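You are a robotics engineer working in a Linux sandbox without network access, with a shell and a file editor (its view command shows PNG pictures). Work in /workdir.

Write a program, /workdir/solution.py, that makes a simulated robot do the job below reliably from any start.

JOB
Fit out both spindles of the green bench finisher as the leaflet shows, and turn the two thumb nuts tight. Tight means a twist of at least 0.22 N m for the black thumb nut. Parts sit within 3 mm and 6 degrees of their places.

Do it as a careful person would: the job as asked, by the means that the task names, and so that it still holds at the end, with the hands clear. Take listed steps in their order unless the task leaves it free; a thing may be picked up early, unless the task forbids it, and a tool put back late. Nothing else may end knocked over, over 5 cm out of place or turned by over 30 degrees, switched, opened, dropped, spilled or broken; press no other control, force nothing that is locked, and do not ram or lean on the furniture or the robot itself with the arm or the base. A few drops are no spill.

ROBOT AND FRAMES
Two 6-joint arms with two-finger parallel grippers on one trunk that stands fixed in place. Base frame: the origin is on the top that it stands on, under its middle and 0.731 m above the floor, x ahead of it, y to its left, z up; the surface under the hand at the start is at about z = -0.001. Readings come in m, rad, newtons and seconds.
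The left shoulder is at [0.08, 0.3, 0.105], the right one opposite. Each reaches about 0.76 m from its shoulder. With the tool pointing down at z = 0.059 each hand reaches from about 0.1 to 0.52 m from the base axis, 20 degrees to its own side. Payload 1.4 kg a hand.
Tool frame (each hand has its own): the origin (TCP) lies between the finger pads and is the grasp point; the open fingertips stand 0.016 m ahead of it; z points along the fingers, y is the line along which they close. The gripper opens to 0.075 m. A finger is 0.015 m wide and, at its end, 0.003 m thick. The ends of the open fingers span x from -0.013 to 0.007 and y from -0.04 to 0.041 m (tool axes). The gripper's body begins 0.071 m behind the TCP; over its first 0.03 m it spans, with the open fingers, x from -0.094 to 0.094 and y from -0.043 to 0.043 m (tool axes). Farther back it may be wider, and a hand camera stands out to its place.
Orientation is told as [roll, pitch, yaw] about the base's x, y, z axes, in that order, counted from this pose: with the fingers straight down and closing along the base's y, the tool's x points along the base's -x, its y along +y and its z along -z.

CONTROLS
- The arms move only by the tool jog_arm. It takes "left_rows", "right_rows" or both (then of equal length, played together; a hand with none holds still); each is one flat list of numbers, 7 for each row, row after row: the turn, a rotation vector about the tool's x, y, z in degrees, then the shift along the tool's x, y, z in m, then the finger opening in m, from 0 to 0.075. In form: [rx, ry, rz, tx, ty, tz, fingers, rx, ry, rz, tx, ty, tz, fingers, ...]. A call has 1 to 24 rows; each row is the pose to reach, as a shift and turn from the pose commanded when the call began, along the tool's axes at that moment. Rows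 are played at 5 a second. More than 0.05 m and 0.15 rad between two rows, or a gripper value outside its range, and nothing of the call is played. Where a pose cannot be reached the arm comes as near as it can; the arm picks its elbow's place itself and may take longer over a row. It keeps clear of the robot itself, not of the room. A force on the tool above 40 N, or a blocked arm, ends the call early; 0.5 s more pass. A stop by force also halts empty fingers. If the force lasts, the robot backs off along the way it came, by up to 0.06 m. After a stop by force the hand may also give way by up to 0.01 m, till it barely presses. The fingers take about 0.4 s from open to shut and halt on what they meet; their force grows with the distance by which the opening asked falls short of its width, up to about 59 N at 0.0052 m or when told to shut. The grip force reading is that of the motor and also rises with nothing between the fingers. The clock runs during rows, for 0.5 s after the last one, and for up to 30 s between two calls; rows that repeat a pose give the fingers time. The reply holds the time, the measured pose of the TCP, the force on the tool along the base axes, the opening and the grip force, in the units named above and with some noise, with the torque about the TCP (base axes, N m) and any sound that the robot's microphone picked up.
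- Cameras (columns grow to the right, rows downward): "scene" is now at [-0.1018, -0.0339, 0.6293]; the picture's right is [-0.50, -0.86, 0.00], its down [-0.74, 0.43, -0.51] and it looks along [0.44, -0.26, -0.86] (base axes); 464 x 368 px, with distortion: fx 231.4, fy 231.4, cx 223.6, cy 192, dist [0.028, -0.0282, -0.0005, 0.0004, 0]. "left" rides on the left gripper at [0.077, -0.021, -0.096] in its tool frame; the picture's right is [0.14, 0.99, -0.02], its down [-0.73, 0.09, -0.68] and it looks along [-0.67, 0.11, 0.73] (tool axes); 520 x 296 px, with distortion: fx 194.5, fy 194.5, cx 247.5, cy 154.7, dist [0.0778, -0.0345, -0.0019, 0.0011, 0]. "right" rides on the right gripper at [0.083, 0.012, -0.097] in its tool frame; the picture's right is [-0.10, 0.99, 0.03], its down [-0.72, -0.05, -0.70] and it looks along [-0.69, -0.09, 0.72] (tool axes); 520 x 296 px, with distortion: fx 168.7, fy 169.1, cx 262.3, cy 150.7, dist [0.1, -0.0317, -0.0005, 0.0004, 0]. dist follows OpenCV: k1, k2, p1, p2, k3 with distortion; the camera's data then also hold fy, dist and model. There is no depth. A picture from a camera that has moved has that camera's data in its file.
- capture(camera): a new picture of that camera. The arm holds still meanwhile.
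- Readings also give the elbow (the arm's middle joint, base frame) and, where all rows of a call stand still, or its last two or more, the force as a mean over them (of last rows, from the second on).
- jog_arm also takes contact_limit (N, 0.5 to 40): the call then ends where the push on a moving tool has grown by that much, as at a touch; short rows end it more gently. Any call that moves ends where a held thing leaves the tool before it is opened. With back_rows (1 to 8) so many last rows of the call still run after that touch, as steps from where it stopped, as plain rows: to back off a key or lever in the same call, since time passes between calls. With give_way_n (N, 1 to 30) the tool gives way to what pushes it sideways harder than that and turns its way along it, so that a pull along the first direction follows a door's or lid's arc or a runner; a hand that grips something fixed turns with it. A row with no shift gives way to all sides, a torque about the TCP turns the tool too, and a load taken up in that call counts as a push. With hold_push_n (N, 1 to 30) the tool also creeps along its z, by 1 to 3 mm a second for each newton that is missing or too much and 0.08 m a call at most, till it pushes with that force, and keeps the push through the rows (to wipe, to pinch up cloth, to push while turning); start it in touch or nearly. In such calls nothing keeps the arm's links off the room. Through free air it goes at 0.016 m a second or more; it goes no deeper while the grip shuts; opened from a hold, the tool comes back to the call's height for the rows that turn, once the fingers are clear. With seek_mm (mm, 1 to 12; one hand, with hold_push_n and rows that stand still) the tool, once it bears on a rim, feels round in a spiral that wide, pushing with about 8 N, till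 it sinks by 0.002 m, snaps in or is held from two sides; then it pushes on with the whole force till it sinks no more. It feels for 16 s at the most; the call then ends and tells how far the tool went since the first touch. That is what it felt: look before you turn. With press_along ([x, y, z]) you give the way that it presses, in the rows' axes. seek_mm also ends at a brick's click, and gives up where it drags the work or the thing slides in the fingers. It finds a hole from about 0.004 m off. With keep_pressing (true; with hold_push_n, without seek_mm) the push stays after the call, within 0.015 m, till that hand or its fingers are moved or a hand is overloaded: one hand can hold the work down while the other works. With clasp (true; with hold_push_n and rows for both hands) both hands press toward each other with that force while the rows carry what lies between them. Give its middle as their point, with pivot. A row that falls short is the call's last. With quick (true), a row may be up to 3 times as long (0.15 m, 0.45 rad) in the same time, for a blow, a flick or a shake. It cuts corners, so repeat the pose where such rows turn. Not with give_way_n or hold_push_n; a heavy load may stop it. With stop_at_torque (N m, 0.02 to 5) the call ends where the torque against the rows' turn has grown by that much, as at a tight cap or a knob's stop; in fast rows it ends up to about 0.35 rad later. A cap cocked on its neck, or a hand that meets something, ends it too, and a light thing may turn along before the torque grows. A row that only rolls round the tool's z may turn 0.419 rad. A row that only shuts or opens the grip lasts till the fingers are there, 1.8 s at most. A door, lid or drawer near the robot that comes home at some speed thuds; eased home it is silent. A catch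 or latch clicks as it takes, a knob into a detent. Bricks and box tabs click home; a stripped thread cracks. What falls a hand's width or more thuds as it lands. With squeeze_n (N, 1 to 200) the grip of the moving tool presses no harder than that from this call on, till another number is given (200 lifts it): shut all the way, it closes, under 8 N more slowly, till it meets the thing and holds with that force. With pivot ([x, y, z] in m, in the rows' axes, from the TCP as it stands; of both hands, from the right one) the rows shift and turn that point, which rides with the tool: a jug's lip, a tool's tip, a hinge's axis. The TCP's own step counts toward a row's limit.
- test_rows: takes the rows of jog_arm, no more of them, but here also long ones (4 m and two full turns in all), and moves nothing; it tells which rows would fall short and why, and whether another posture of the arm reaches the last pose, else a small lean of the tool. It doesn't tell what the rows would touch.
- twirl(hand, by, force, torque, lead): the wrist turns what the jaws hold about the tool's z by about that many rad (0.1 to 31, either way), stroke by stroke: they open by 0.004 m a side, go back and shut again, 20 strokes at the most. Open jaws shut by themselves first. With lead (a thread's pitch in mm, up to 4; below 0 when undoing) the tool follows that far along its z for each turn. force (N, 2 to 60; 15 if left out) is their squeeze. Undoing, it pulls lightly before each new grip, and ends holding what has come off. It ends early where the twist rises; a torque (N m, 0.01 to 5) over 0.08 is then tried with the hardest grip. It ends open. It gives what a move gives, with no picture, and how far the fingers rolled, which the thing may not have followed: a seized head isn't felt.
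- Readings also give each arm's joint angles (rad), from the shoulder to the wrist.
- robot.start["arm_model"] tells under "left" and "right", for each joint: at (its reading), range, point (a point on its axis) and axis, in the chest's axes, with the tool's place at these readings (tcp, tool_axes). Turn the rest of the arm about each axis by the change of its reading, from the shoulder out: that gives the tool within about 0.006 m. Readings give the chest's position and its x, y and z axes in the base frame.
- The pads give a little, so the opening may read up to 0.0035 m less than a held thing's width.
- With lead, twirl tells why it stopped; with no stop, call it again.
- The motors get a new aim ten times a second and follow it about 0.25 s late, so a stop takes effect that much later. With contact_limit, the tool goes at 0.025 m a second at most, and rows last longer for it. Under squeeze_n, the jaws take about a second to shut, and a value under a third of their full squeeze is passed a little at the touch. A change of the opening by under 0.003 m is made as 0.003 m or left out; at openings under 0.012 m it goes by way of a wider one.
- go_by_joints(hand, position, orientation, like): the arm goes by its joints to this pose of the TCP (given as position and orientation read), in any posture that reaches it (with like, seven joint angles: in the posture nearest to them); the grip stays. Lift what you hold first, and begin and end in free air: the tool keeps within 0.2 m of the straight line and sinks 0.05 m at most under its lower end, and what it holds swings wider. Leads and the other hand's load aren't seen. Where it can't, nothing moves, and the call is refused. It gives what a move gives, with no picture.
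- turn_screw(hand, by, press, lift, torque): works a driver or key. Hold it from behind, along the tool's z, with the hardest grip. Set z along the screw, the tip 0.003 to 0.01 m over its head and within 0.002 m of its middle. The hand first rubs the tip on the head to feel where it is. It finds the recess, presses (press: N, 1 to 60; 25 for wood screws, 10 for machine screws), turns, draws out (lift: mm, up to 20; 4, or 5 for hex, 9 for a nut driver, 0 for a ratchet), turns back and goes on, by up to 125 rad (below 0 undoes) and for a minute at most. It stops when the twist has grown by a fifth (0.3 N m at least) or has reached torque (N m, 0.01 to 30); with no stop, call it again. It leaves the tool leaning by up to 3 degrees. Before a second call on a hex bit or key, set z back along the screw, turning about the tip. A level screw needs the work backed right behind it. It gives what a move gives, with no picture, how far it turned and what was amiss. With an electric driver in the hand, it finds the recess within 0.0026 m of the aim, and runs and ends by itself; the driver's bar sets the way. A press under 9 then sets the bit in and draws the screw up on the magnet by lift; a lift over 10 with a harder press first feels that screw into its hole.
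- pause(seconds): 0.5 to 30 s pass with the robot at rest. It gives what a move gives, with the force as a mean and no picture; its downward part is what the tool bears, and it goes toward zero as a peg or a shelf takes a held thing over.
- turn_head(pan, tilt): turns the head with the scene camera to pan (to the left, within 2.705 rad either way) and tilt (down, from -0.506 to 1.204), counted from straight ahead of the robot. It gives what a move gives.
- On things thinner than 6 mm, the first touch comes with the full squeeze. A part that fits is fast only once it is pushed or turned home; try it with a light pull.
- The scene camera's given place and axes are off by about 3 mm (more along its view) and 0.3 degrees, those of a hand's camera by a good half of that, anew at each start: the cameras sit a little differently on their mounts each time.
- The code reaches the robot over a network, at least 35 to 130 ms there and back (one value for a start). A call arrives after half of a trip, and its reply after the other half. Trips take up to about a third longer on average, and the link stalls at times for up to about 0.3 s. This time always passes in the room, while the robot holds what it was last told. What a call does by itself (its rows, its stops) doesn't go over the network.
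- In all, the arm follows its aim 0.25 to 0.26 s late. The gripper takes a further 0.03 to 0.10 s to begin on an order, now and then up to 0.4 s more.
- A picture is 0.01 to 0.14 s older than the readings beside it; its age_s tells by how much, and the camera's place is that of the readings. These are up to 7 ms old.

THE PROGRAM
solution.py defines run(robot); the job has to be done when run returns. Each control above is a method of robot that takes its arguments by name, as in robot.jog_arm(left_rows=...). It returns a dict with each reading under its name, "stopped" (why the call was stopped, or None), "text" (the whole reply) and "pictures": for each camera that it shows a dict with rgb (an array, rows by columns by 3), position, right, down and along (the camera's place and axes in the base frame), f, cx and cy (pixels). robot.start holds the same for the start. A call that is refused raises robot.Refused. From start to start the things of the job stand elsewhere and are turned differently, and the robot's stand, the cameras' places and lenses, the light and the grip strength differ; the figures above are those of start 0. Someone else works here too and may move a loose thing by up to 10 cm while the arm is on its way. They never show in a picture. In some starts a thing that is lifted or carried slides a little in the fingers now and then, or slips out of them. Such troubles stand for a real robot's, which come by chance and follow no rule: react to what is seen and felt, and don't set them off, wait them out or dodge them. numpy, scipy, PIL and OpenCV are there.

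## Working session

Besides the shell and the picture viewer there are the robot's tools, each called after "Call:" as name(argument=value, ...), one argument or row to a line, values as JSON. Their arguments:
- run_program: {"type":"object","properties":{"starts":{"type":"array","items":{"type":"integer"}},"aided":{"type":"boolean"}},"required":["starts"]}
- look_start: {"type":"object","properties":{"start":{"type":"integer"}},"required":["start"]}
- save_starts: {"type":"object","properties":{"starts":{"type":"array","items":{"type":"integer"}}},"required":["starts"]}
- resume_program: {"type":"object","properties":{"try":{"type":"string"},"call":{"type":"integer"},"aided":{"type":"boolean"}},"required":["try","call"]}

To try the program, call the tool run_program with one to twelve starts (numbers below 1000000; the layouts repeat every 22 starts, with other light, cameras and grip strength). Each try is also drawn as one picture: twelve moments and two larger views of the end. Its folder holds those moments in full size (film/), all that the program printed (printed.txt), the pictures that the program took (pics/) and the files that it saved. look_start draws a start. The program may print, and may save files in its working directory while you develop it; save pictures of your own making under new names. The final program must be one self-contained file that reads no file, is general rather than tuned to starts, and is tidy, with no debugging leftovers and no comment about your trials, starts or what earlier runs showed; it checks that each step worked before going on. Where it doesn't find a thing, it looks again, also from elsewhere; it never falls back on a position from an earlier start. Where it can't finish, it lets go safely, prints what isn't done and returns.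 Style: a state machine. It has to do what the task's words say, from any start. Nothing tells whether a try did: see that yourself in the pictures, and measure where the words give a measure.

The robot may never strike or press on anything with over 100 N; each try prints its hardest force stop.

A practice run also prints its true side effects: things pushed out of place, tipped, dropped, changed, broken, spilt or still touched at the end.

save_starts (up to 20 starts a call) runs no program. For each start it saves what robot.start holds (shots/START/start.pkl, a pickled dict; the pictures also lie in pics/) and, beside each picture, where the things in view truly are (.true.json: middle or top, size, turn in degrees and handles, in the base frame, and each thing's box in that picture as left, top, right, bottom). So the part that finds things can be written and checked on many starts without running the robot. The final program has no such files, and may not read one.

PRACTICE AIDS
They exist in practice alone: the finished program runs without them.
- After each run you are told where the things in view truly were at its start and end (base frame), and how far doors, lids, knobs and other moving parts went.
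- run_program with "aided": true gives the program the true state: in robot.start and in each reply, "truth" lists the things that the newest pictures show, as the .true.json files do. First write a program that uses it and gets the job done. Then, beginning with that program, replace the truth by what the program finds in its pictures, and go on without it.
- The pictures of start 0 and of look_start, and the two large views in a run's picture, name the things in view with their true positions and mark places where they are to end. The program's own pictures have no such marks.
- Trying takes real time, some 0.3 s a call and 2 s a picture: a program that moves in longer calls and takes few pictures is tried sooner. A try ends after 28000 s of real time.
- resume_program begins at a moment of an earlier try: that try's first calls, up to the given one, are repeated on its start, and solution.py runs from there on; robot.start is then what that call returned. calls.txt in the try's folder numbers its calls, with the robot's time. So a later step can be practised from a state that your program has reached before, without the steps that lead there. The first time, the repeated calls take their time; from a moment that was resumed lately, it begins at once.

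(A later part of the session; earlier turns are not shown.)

Call:
run_program(
  starts=[1015,1024,1032,1033,1013,1018,1028,1016,1029,1022],
  aided=true,
)

```text
start 1015: the program ran to its end; ended at 1484 s after 826 calls; force stops 0; side effects: none; picture: runs/026_start1015/film.png
truly, at the start (base frame, m): steel flange middle [0.542, -0.074, -0.002], turned 123.0 degrees; red sanding drum middle [0.296, -0.157, 0.01], turned -130.0 degrees; blue spacer middle [0.174, -0.243, 0.001], turned -34.0 degrees; yellow sanding drum middle [0.32, -0.27, 0.008], turned 36.0 degrees; blue spacer middle [0.403, 0.002, 0.001], turned -178.0 degrees; brass burnishing disc middle [0.381, -0.091, 0.001], turned -158.0 degrees; steel flange middle [0.486, -0.187, -0.002], turned 46.0 degrees; steel flange middle [0.251, -0.211, -0.002], turned -163.0 degrees; black round brush middle [0.292, -0.435, 0.012], turned 50.0 degrees; white felt mop middle [0.279, -0.605, 0.004], turned -50.0 degrees; blue spacer middle [0.518, -0.5, 0.001], turned -63.0 degrees; brown round brush middle [0.379, -0.596, 0.012], turned -104.0 degrees; steel flange middle [0.511, -0.613, -0.002], turned -77.0 degrees; black thumb nut middle [0.181, -0.095, 0.003], turned 74.0 degrees; black thumb nut middle [0.142, -0.428, 0.003], turned -58.0 degrees; pink heel cup middle [0.432, 0.249, 0.018], turned 5.0 degrees
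truly, at the end (base frame, m): steel flange middle [0.414, -0.422, 0.183], turned -109.0 degrees; red sanding drum middle [0.401, -0.271, 0.082], turned 6.0 degrees; blue spacer middle [0.401, -0.271, 0.106], turned 7.0 degrees; yellow sanding drum middle [0.401, -0.271, 0.129], turned 10.0 degrees; blue spacer middle [0.414, -0.422, 0.132], turned 116.0 degrees; brass burnishing disc middle [0.401, -0.271, 0.168], turned -82.0 degrees; steel flange middle [0.414, -0.423, 0.059], turned 155.0 degrees; black round brush middle [0.414, -0.423, 0.084], turned 70.0 degrees; white felt mop middle [0.414, -0.423, 0.113], turned -13.0 degrees; blue spacer middle [0.401, -0.271, 0.152], turned -161.0 degrees; brown round brush middle [0.415, -0.422, 0.158], turned -80.0 degrees; steel flange middle [0.401, -0.271, 0.182], turned -15.0 degrees; black thumb nut middle [0.414, -0.423, 0.197], turned 8.0 degrees; black thumb nut middle [0.401, -0.271, 0.196], turned 62.0 degrees; right black outsole middle [0.24, 0.24, 0.01], turned 19.0 degrees; pink heel cup middle [0.432, 0.249, 0.018], turned 5.0 degrees
left; 0; None

start 1024: the program ran to its end; ended at 1593 s after 843 calls; force stops 0; side effects: none; picture: runs/026_start1024/film.png
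truly, at the start (base frame, m): steel flange middle [0.557, 0.162, -0.002], turned 156.0 degrees; red sanding drum middle [0.196, -0.332, 0.01], turned -97.0 degrees; blue spacer middle [0.451, -0.198, 0.001], turned 143.0 degrees; yellow sanding drum middle [0.217, -0.063, 0.008], turned 85.0 degrees; blue spacer middle [0.231, 0.069, 0.001], turned -157.0 degrees; brass burnishing disc middle [0.431, 0.165, 0.002], turned -34.0 degrees; steel flange middle [0.587, 0.086, -0.002], turned 129.0 degrees; steel flange middle [0.414, -0.341, -0.002], turned -101.0 degrees; black round brush middle [0.491, -0.482, 0.012], turned 169.0 degrees; white felt mop middle [0.393, 0.012, 0.004], turned -161.0 degrees; blue spacer middle [0.265, -0.337, 0.001], turned 58.0 degrees; brown round brush middle [0.254, -0.194, 0.012], turned -133.0 degrees; steel flange middle [0.096, -0.137, -0.002], turned -78.0 degrees; black thumb nut middle [0.297, 0.174, 0.003], turned -57.0 degrees; black thumb nut middle [0.28, -0.448, 0.003], turned -1.0 degrees; right cork midsole middle [0.339, 0.334, 0.0], turned -6.0 degrees
truly, at the end (base frame, m): steel flange middle [0.36, -0.248, 0.178], turned 96.0 degrees; red sanding drum middle [0.375, -0.1, 0.08], turned 94.0 degrees; blue spacer middle [0.375, -0.101, 0.148], turned -113.0 degrees; yellow sanding drum middle [0.376, -0.101, 0.126], turned -119.0 degrees; brass burnishing disc middle [0.375, -0.101, 0.164], turned -126.0 degrees; steel flange middle [0.375, -0.1, 0.177], turned -115.0 degrees; black round brush middle [0.36, -0.248, 0.082], turned -76.0 degrees; white felt mop middle [0.361, -0.248, 0.11], turned -61.0 degrees; blue spacer middle [0.375, -0.101, 0.104], turned 110.0 degrees; brown round brush middle [0.36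, -0.248, 0.154], turned -139.0 degrees; steel flange middle [0.375, -0.101, 0.058], turned 6.0 degrees; black thumb nut middle [0.361, -0.248, 0.192], turned -167.0 degrees; black thumb nut middle [0.375, -0.101, 0.191], turned -169.0 degrees; right cork midsole middle [0.339, 0.334, 0.0], turned -6.0 degrees; right black outsole middle [0.349, 0.431, 0.011], turned -6.0 degrees; right cream footbed middle [0.329, 0.236, -0.002], turned -6.0 degrees
left; 0; None

start 1032: the program ran to its end; ended at 1380 s after 753 calls; force stops 0; side effects: none; picture: runs/026_start1032/film.png
truly, at the start (base frame, m): steel flange middle [0.546, -0.499, -0.002], turned -35.0 degrees; red sanding drum middle [0.189, -0.078, 0.009], turned -140.0 degrees; blue spacer middle [0.231, -0.516, 0.0], turned 177.0 degrees; yellow sanding drum middle [0.268, -0.229, 0.007], turned -100.0 degrees; blue spacer middle [0.217, -0.016, 0.0], turned 31.0 degrees; brass burnishing disc middle [0.457, -0.452, 0.001], turned -171.0 degrees; steel flange middle [0.338, 0.046, -0.002], turned -153.0 degrees; steel flange middle [0.494, -0.332, -0.002], turned 133.0 degrees; black round brush middle [0.188, -0.236, 0.011], turned -132.0 degrees; white felt mop middle [0.496, 0.008, 0.003], turned -26.0 degrees; blue spacer middle [0.414, -0.095, 0.0], turned -113.0 degrees; brown round brush middle [0.348, -0.443, 0.011], turned -65.0 degrees; steel flange middle [0.177, -0.4, -0.002], turned 3.0 degrees; black thumb nut middle [0.487, -0.122, 0.002], turned 112.0 degrees; black thumb nut middle [0.268, -0.057, 0.002], turned -70.0 degrees; pink heel cup middle [0.475, 0.325, 0.017], turned -1.0 degrees
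truly, at the end (base frame, m): steel flange middle [0.391, -0.191, 0.168], turned 5.0 degrees; red sanding drum middle [0.391, -0.191, 0.075], turned 71.0 degrees; blue spacer middle [0.39, -0.191, 0.14], turned 72.0 degrees; yellow sanding drum middle [0.391, -0.192, 0.119], turned -108.0 degrees; blue spacer middle [0.391, -0.192, 0.098], turned -14.0 degrees; brass burnishing disc middle [0.39, -0.192, 0.155], turned -136.0 degrees; steel flange middle [0.388, -0.332, 0.169], turned 154.0 degrees; black round brush middle [0.388, -0.332, 0.077], turned 154.0 degrees; white felt mop middle [0.388, -0.333, 0.104], turned 64.0 degrees; blue spacer middle [0.388, -0.331, 0.121], turned 6.0 degrees; brown round brush middle [0.388, -0.332, 0.146], turned -42.0 degrees; black thumb nut middle [0.388, -0.332, 0.182], turned 14.0 degrees; black thumb nut middle [0.391, -0.191, 0.181], turned -68.0 degrees; right black outsole middle [0.337, 0.358, 0.012], turned -18.0 degrees; right cork midsole middle [0.319, 0.242, 0.0], turned -1.0 degrees; pink heel cup middle [0.475, 0.325, 0.017], turned -1.0 degrees
left; 0; None

start 1033: the program ran to its end; ended at 1701 s after 970 calls; force stops 0; side effects: none; picture: runs/026_start1033/film.png
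truly, at the start (base frame, m): steel flange middle [0.525, -0.029, 0.003], turned 66.0 degrees; red sanding drum middle [0.167, -0.32, 0.015], turned 171.0 degrees; blue spacer middle [0.294, -0.195, 0.006], turned 127.0 degrees; yellow sanding drum middle [0.221, -0.209, 0.013], turned 91.0 degrees; brass burnishing disc middle [0.298, -0.261, 0.007], turned -142.0 degrees; steel flange middle [0.323, -0.093, 0.003], turned 106.0 degrees; steel flange middle [0.233, -0.372, 0.003], turned 102.0 degrees; black round brush middle [0.308, -0.432, 0.017], turned 10.0 degrees; white felt mop middle [0.328, -0.524, 0.009], turned -94.0 degrees; blue spacer middle [0.138, -0.548, 0.006], turned 145.0 degrees; brown round brush middle [0.436, -0.555, 0.017], turned -125.0 degrees; steel flange middle [0.299, -0.609, 0.003], turned -88.0 degrees; black thumb nut middle [0.47, -0.069, 0.008], turned -154.0 degrees; black thumb nut middle [0.61, -0.578, 0.008], turned 98.0 degrees; pink heel cup middle [0.458, 0.283, 0.022], turned 5.0 degrees; pink buckle strap middle [0.47, 0.205, 0.027], turned 5.0 degrees
truly, at the end (base frame, m): steel flange middle [0.436, -0.387, 0.191], turned 30.0 degrees; red sanding drum middle [0.424, -0.232, 0.088], turned 0.0 degrees; blue spacer middle [0.437, -0.386, 0.139], turned -112.0 degrees; yellow sanding drum middle [0.424, -0.232, 0.136], turned 102.0 degrees; blue spacer middle [0.425, -0.232, 0.159], turned 47.0 degrees; brass burnishing disc middle [0.425, -0.232, 0.176], turned -150.0 degrees; steel flange middle [0.425, -0.232, 0.066], turned -163.0 degrees; steel flange middle [0.437, -0.386, 0.066], turned 155.0 degrees; black round brush middle [0.438, -0.386, 0.09], turned 31.0 degrees; white felt mop middle [0.437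, -0.386, 0.12], turned -173.0 degrees; blue spacer middle [0.425, -0.232, 0.113], turned -138.0 degrees; brown round brush middle [0.438, -0.387, 0.166], turned -98.0 degrees; steel flange middle [0.424, -0.233, 0.19], turned 119.0 degrees; black thumb nut middle [0.425, -0.232, 0.205], turned -60.0 degrees; black thumb nut middle [0.437, -0.386, 0.206], turned -11.0 degrees; right black outsole middle [0.241, 0.301, 0.016], turned 10.0 degrees
left; 0; None

start 1013: the program ran to its end; ended at 1558 s after 844 calls; force stops 0; side effects: none; picture: runs/026_start1013/film.png
truly, at the start (base frame, m): steel flange middle [0.277, -0.009, -0.005], turned -19.0 degrees; red sanding drum middle [0.281, -0.443, 0.006], turned 119.0 degrees; blue spacer middle [0.28, 0.107, -0.002], turned 28.0 degrees; yellow sanding drum middle [0.222, -0.092, 0.004], turned -156.0 degrees; blue spacer middle [0.271, -0.152, -0.002], turned -49.0 degrees; brass burnishing disc middle [0.48, -0.381, -0.002], turned 25.0 degrees; steel flange middle [0.543, 0.044, -0.005], turned -10.0 degrees; black round brush middle [0.409, -0.004, 0.008], turned -161.0 degrees; white felt mop middle [0.396, 0.122, 0.0], turned -50.0 degrees; blue spacer middle [0.143, 0.098, -0.002], turned -37.0 degrees; brown round brush middle [0.269, -0.345, 0.008], turned -83.0 degrees; steel flange middle [0.463, -0.27, -0.005], turned 132.0 degrees; black thumb nut middle [0.149, -0.287, -0.001], turned -4.0 degrees; black thumb nut middle [0.449, -0.079, -0.001], turned -122.0 degrees; pink buckle strap middle [0.424, 0.295, 0.019], turned 5.0 degrees; pink heel cup middle [0.413, 0.371, 0.014], turned 5.0 degrees
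truly, at the end (base frame, m): steel flange middle [0.381, -0.151, 0.05], turned -42.0 degrees; red sanding drum middle [0.38, -0.151, 0.07], turned 75.0 degrees; blue spacer middle [0.381, -0.151, 0.133], turned -125.0 degrees; yellow sanding drum middle [0.38, -0.151, 0.113], turned 170.0 degrees; brass burnishing disc middle [0.381, -0.151, 0.148], turned -73.0 degrees; steel flange middle [0.381, -0.15, 0.16], turned -72.0 degrees; steel flange middle [0.392, -0.287, 0.161], turned 87.0 degrees; black round brush middle [0.392, -0.287, 0.072], turned -71.0 degrees; white felt mop middle [0.392, -0.287, 0.099], turned 4.0 degrees; blue spacer middle [0.381, -0.152, 0.093], turned 145.0 degrees; brown round brush middle [0.392, -0.287, 0.14], turned -56.0 degrees; black thumb nut middle [0.381, -0.151, 0.174], turned 18.0 degrees; black thumb nut middle [0.392, -0.287, 0.175], turned 47.0 degrees; right black outsole middle [0.257, 0.373, 0.009], turned 5.0 degrees; right cork midsole middle [0.265, 0.275, -0.002], turned 5.0 degrees; pink heel cup middle [0.413, 0.371, 0.014], turned 5.0 degrees
left; 0; None

start 1018: the program ran to its end; ended at 1646 s after 892 calls; force stops 0; side effects: none; picture: runs/026_start1018/film.png
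truly, at the start (base frame, m): steel flange middle [0.481, -0.026, 0.0], turned -97.0 degrees; red sanding drum middle [0.292, -0.13, 0.011], turned -115.0 degrees; blue spacer middle [0.514, 0.081, 0.003], turned -174.0 degrees; yellow sanding drum middle [0.363, -0.079, 0.009], turned 176.0 degrees; blue spacer middle [0.121, -0.012, 0.003], turned 8.0 degrees; brass burnishing disc middle [0.146, -0.316, 0.003], turned -19.0 degrees; steel flange middle [0.469, -0.112, 0.0], turned -50.0 degrees; steel flange middle [0.41, -0.04, 0.0], turned -102.0 degrees; black round brush middle [0.242, -0.224, 0.013], turned 61.0 degrees; white felt mop middle [0.127, -0.158, 0.005], turned 64.0 degrees; blue spacer middle [0.447, -0.45, 0.003], turned 131.0 degrees; brown round brush middle [0.087, -0.439, 0.013], turned -86.0 degrees; steel flange middle [0.47, -0.232, 0.0], turned 54.0 degrees; black thumb nut middle [0.329, 0.016, 0.004], turned -42.0 degrees; black thumb nut middle [0.174, -0.534, 0.004], turned -3.0 degrees; pink buckle strap middle [0.473, 0.265, 0.026], turned 0.0 degrees
truly, at the end (base frame, m): steel flange middle [0.391, -0.175, 0.057], turned -84.0 degrees; red sanding drum middle [0.391, -0.174, 0.077], turned -136.0 degrees; blue spacer middle [0.392, -0.174, 0.141], turned 105.0 degrees; yellow sanding drum middle [0.392, -0.174, 0.121], turned -143.0 degrees; blue spacer middle [0.392, -0.174, 0.1], turned 120.0 degrees; brass burnishing disc middle [0.391, -0.174, 0.156], turned -15.0 degrees; steel flange middle [0.392, -0.175, 0.169], turned 120.0 degrees; steel flange middle [0.391, -0.314, 0.057], turned 33.0 degrees; black round brush middle [0.391, -0.314, 0.079], turned 34.0 degrees; white felt mop middle [0.391, -0.314, 0.106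], turned -91.0 degrees; blue spacer middle [0.391, -0.314, 0.123], turned 147.0 degrees; brown round brush middle [0.391, -0.314, 0.148], turned 172.0 degrees; steel flange middle [0.391, -0.314, 0.17], turned 9.0 degrees; black thumb nut middle [0.391, -0.314, 0.183], turned -81.0 degrees; black thumb nut middle [0.392, -0.174, 0.183], turned 151.0 degrees; right black outsole middle [0.335, 0.369, 0.013], turned 18.0 degrees
left; 0; None; !76 pick: the right arm was stopped in row 6 (right hand): the held thing left the tool; the command; !106 pick: the right arm was stopped in row 6 (right hand): the held thing left the tool; the command

start 1028: the program ran to its end; ended at 1560 s after 905 calls; force stops 0; side effects: none; picture: runs/026_start1028/film.png
truly, at the start (base frame, m): steel flange middle [0.369, -0.509, 0.004], turned 29.0 degrees; red sanding drum middle [0.219, -0.07, 0.014], turned -35.0 degrees; blue spacer middle [0.103, -0.014, 0.006], turned -36.0 degrees; yellow sanding drum middle [0.112, 0.089, 0.013], turned 89.0 degrees; blue spacer middle [0.205, -0.145, 0.006], turned 7.0 degrees; brass burnishing disc middle [0.166, -0.305, 0.007], turned 105.0 degrees; steel flange middle [0.402, 0.04, 0.004], turned -40.0 degrees; steel flange middle [0.096, -0.157, 0.004], turned -135.0 degrees; black round brush middle [0.157, -0.454, 0.016], turned 10.0 degrees; white felt mop middle [0.319, 0.028, 0.009], turned 32.0 degrees; blue spacer middle [0.041, -0.072, 0.006], turned -18.0 degrees; brown round brush middle [0.3, -0.397, 0.016], turned -97.0 degrees; steel flange middle [0.069, -0.454, 0.004], turned -118.0 degrees; black thumb nut middle [0.255, 0.015, 0.008], turned -40.0 degrees; black thumb nut middle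 [0.23, -0.316, 0.008], turned 90.0 degrees; pink buckle strap middle [0.405, 0.29, 0.03], turned 1.0 degrees
truly, at the end (base frame, m): steel flange middle [0.332, -0.152, 0.168], turned -167.0 degrees; red sanding drum middle [0.332, -0.153, 0.079], turned -63.0 degrees; blue spacer middle [0.334, -0.289, 0.124], turned 126.0 degrees; yellow sanding drum middle [0.331, -0.153, 0.121], turned -66.0 degrees; blue spacer middle [0.332, -0.153, 0.101], turned -5.0 degrees; brass burnishing disc middle [0.331, -0.152, 0.156], turned 157.0 degrees; steel flange middle [0.334, -0.288, 0.169], turned -56.0 degrees; black round brush middle [0.334, -0.289, 0.081], turned 140.0 degrees; white felt mop middle [0.334, -0.289, 0.107], turned -79.0 degrees; blue spacer middle [0.332, -0.153, 0.141], turned 44.0 degrees; brown round brush middle [0.334, -0.289, 0.148], turned -171.0 degrees; black thumb nut middle [0.332, -0.153, 0.182], turned 156.0 degrees; black thumb nut middle [0.334, -0.289, 0.183], turned -19.0 degrees; right black outsole middle [0.267, 0.392, 0.016], turned 24.0 degrees; right cork midsole middle [0.222, 0.278, 0.006], turned -4.0 degrees; pink heel cup middle [0.398, 0.373, 0.025], turned 1.0 degrees
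left; 0; None; !126 pick: the black brush is not in the fingers; !387 pick: the right arm was short of its aim

start 1016: the program ran to its end; ended at 1597 s after 920 calls; force stops 0; side effects: none; picture: runs/026_start1016/film.png
truly, at the start (base frame, m): steel flange middle [0.181, -0.233, 0.002], turned -155.0 degrees; red sanding drum middle [0.384, -0.101, 0.013], turned 71.0 degrees; blue spacer middle [0.593, -0.027, 0.005], turned -51.0 degrees; yellow sanding drum middle [0.392, -0.011, 0.011], turned 73.0 degrees; blue spacer middle [0.294, -0.061, 0.005], turned -165.0 degrees; brass burnishing disc middle [0.523, -0.032, 0.005], turned -166.0 degrees; steel flange middle [0.474, -0.106, 0.002], turned -78.0 degrees; steel flange middle [0.284, -0.595, 0.002], turned 86.0 degrees; black round brush middle [0.438, -0.53, 0.014], turned 60.0 degrees; white felt mop middle [0.136, -0.56, 0.007], turned 48.0 degrees; blue spacer middle [0.63, -0.576, 0.005], turned 180.0 degrees; brown round brush middle [0.226, -0.344, 0.014], turned -71.0 degrees; steel flange middle [0.22, -0.459, 0.002], turned -115.0 degrees; black thumb nut middle [0.273, -0.166, 0.006], turned 96.0 degrees; black thumb nut middle [0.389, -0.61, 0.006], turned -160.0 degrees; pink heel cup middle [0.48, 0.296, 0.024], turned 1.0 degrees
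truly, at the end (base frame, m): red sanding drum middle [0.413, -0.234, 0.077], turned 52.0 degrees; blue spacer middle [0.416, -0.37, 0.121], turned 21.0 degrees; yellow sanding drum middle [0.414, -0.235, 0.119], turned -88.0 degrees; blue spacer middle [0.414, -0.234, 0.099], turned 160.0 degrees; brass burnishing disc middle [0.413, -0.235, 0.154], turned -147.0 degrees; steel flange middle [0.414, -0.235, 0.166], turned -89.0 degrees; steel flange middle [0.416, -0.371, 0.167], turned 117.0 degrees; black round brush middle [0.416, -0.37, 0.079], turned 77.0 degrees; white felt mop middle [0.416, -0.37, 0.105], turned 117.0 degrees; blue spacer middle [0.414, -0.234, 0.139], turned 116.0 degrees; brown round brush middle [0.416, -0.37, 0.145], turned -89.0 degrees; black thumb nut middle [0.414, -0.234, 0.179], turned -172.0 degrees; black thumb nut middle [0.416, -0.37, 0.18], turned 2.0 degrees; right black outsole middle [0.285, 0.305, 0.015], turned -5.0 degrees; right cork midsole middle [0.327, 0.199, 0.004], turned 1.0 degrees; pink heel cup middle [0.48, 0.296, 0.024], turned 1.0 degrees
left; 0; None; !46 pick: the flange is not in the fingers; !134 set_down: the right arm was stopped in row 7 (right hand): the held thing left the tool; the command

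start 1029: the program ran to its end; ended at 1600 s after 847 calls; force stops 0; side effects: none; picture: runs/026_start1029/film.png
truly, at the start (base frame, m): steel flange middle [0.139, -0.509, -0.002], turned 178.0 degrees; red sanding drum middle [0.274, -0.092, 0.009], turned 62.0 degrees; blue spacer middle [0.591, -0.053, 0.0], turned 148.0 degrees; yellow sanding drum middle [0.173, -0.087, 0.007], turned 180.0 degrees; blue spacer middle [0.467, -0.231, 0.0], turned 158.0 degrees; brass burnishing disc middle [0.184, -0.247, 0.001], turned -145.0 degrees; steel flange middle [0.423, -0.074, -0.002], turned -172.0 degrees; black round brush middle [0.281, -0.269, 0.011], turned -164.0 degrees; white felt mop middle [0.155, -0.625, 0.003], turned -76.0 degrees; blue spacer middle [0.176, -0.359, 0.0], turned -103.0 degrees; brown round brush middle [0.313, -0.562, 0.011], turned -129.0 degrees; steel flange middle [0.453, -0.621, -0.002], turned -28.0 degrees; black thumb nut middle [0.387, -0.147, 0.002], turned 30.0 degrees; black thumb nut middle [0.562, -0.632, 0.002], turned 60.0 degrees; pink heel cup middle [0.414, 0.249, 0.018], turned 5.0 degrees; pink buckle strap middle [0.427, 0.166, 0.024], turned 5.0 degrees
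truly, at the end (base frame, m): red sanding drum middle [0.381, -0.276, 0.077], turned -138.0 degrees; blue spacer middle [0.381, -0.276, 0.129], turned -5.0 degrees; yellow sanding drum middle [0.382, -0.277, 0.107], turned -44.0 degrees; blue spacer middle [0.393, -0.421, 0.125], turned -36.0 degrees; brass burnishing disc middle [0.381, -0.276, 0.144], turned -102.0 degrees; steel flange middle [0.382, -0.276, 0.157], turned 39.0 degrees; steel flange middle [0.393, -0.42, 0.173], turned -83.0 degrees; black round brush middle [0.393, -0.42, 0.079], turned -177.0 degrees; white felt mop middle [0.393, -0.421, 0.107], turned -21.0 degrees; blue spacer middle [0.444, -0.219, 0.004], turned 96.0 degrees; brown round brush middle [0.393, -0.42, 0.15], turned 152.0 degrees; black thumb nut middle [0.382, -0.277, 0.186], turned -168.0 degrees; black thumb nut middle [0.393, -0.421, 0.187], turned 164.0 degrees; right black outsole middle [0.251, 0.253, 0.011], turned -1.0 degrees; pink heel cup middle [0.414, 0.249, 0.018], turned 5.0 degrees; right cork midsole middle [0.287, 0.144, -0.001], turned 7.0 degrees
left; 0; None; !352 pick: the spacer is not where it was; !356 pick: the spacer is not where it was

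start 1022: the program ran to its end; ended at 1578 s after 910 calls; force stops 0; side effects: none; picture: runs/026_start1022/film.png
truly, at the start (base frame, m): red sanding drum middle [0.451, 0.004, 0.01], turned 140.0 degrees; blue spacer middle [0.212, -0.513, 0.002], turned -62.0 degrees; yellow sanding drum middle [0.484, -0.471, 0.008], turned 152.0 degrees; blue spacer middle [0.068, -0.155, 0.002], turned 113.0 degrees; brass burnishing disc middle [0.147, -0.359, 0.002], turned -21.0 degrees; steel flange middle [0.294, -0.187, -0.001], turned 31.0 degrees; steel flange middle [0.255, -0.142, -0.001], turned -15.0 degrees; black round brush middle [0.295, -0.367, 0.012], turned 106.0 degrees; white felt mop middle [0.305, -0.26, 0.004], turned 73.0 degrees; blue spacer middle [0.247, 0.028, 0.002], turned -132.0 degrees; brown round brush middle [0.362, -0.491, 0.012], turned -52.0 degrees; black thumb nut middle [0.634, -0.549, 0.003], turned 108.0 degrees; black thumb nut middle [0.432, -0.11, 0.003], turned 45.0 degrees; pink heel cup middle [0.432, 0.323, 0.019], turned 5.0 degrees; pink buckle strap middle [0.444, 0.243, 0.024], turned 5.0 degrees; right cork midsole middle [0.31, 0.232, 0.0], turned -2.0 degrees
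truly, at the end (base frame, m): red sanding drum middle [0.402, -0.202, 0.076], turned 3.0 degrees; blue spacer middle [0.401, -0.203, 0.098], turned -1.0 degrees; yellow sanding drum middle [0.401, -0.202, 0.119], turned 170.0 degrees; blue spacer middle [0.401, -0.203, 0.14], turned -163.0 degrees; brass burnishing disc middle [0.402, -0.203, 0.155], turned -73.0 degrees; steel flange middle [0.401, -0.203, 0.168], turned 123.0 degrees; black round brush middle [0.413, -0.341, 0.078], turned 122.0 degrees; white felt mop middle [0.413, -0.342, 0.105], turned 61.0 degrees; brown round brush middle [0.413, -0.341, 0.146], turned -30.0 degrees; steel flange middle [0.413, -0.342, 0.169], turned 27.0 degrees; black thumb nut middle [0.414, -0.342, 0.182], turned 24.0 degrees; black thumb nut middle [0.402, -0.203, 0.181], turned 87.0 degrees; right black outsole middle [0.283, 0.332, 0.013], turned 23.0 degrees; right cork midsole middle [0.31, 0.232, 0.0], turned -2.0 degrees; pink heel cup middle [0.432, 0.323, 0.019], turned 5.0 degrees; pink buckle strap middle [0.444, 0.243, 0.024], turned 5.0 degrees
left; 0; None; !92 pick: the flange is not in the fingers
```

```bash
cd /workdir && ls && ls runs | tail -15 && ls runs/026_start1029 && wc -l src/*.py && grep -n -E "^(try|on|trouble|state|  ?on)" runs/026_start1029/out.txt | head -60
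```

```text
__pycache__
dev
mk.sh
pics
runs
seen.png
shots
solution.py
src
src_old
start0
v
025_start37
025_start38
025_start40
025_start41
025_start55
026_start1013
026_start1015
026_start1016
026_start1018
026_start1022
026_start1024
026_start1028
026_start1029
026_start1032
026_start1033
calls.txt
film
film.png
job103.pkl
job136.pkl
job167.pkl
job202.pkl
job231.pkl
job245.pkl
job271.pkl
job293.pkl
job321.pkl
job331.pkl
job347.pkl
job352.pkl
job356.pkl
job37.pkl
job376.pkl
job421.pkl
job443.pkl
job463.pkl
job499.pkl
job546.pkl
job66.pkl
job678.pkl
job695.pkl
job725.pkl
job846.pkl
job847.pkl
kept.pkl
log.pkl
out.txt
pics
printed.txt
seen.png
solution.py
  308 src/a_geometry.py
  161 src/b_parts.py
  357 src/c_bench.py
  298 src/d_arm.py
  641 src/e_job.py
 1765 total
```

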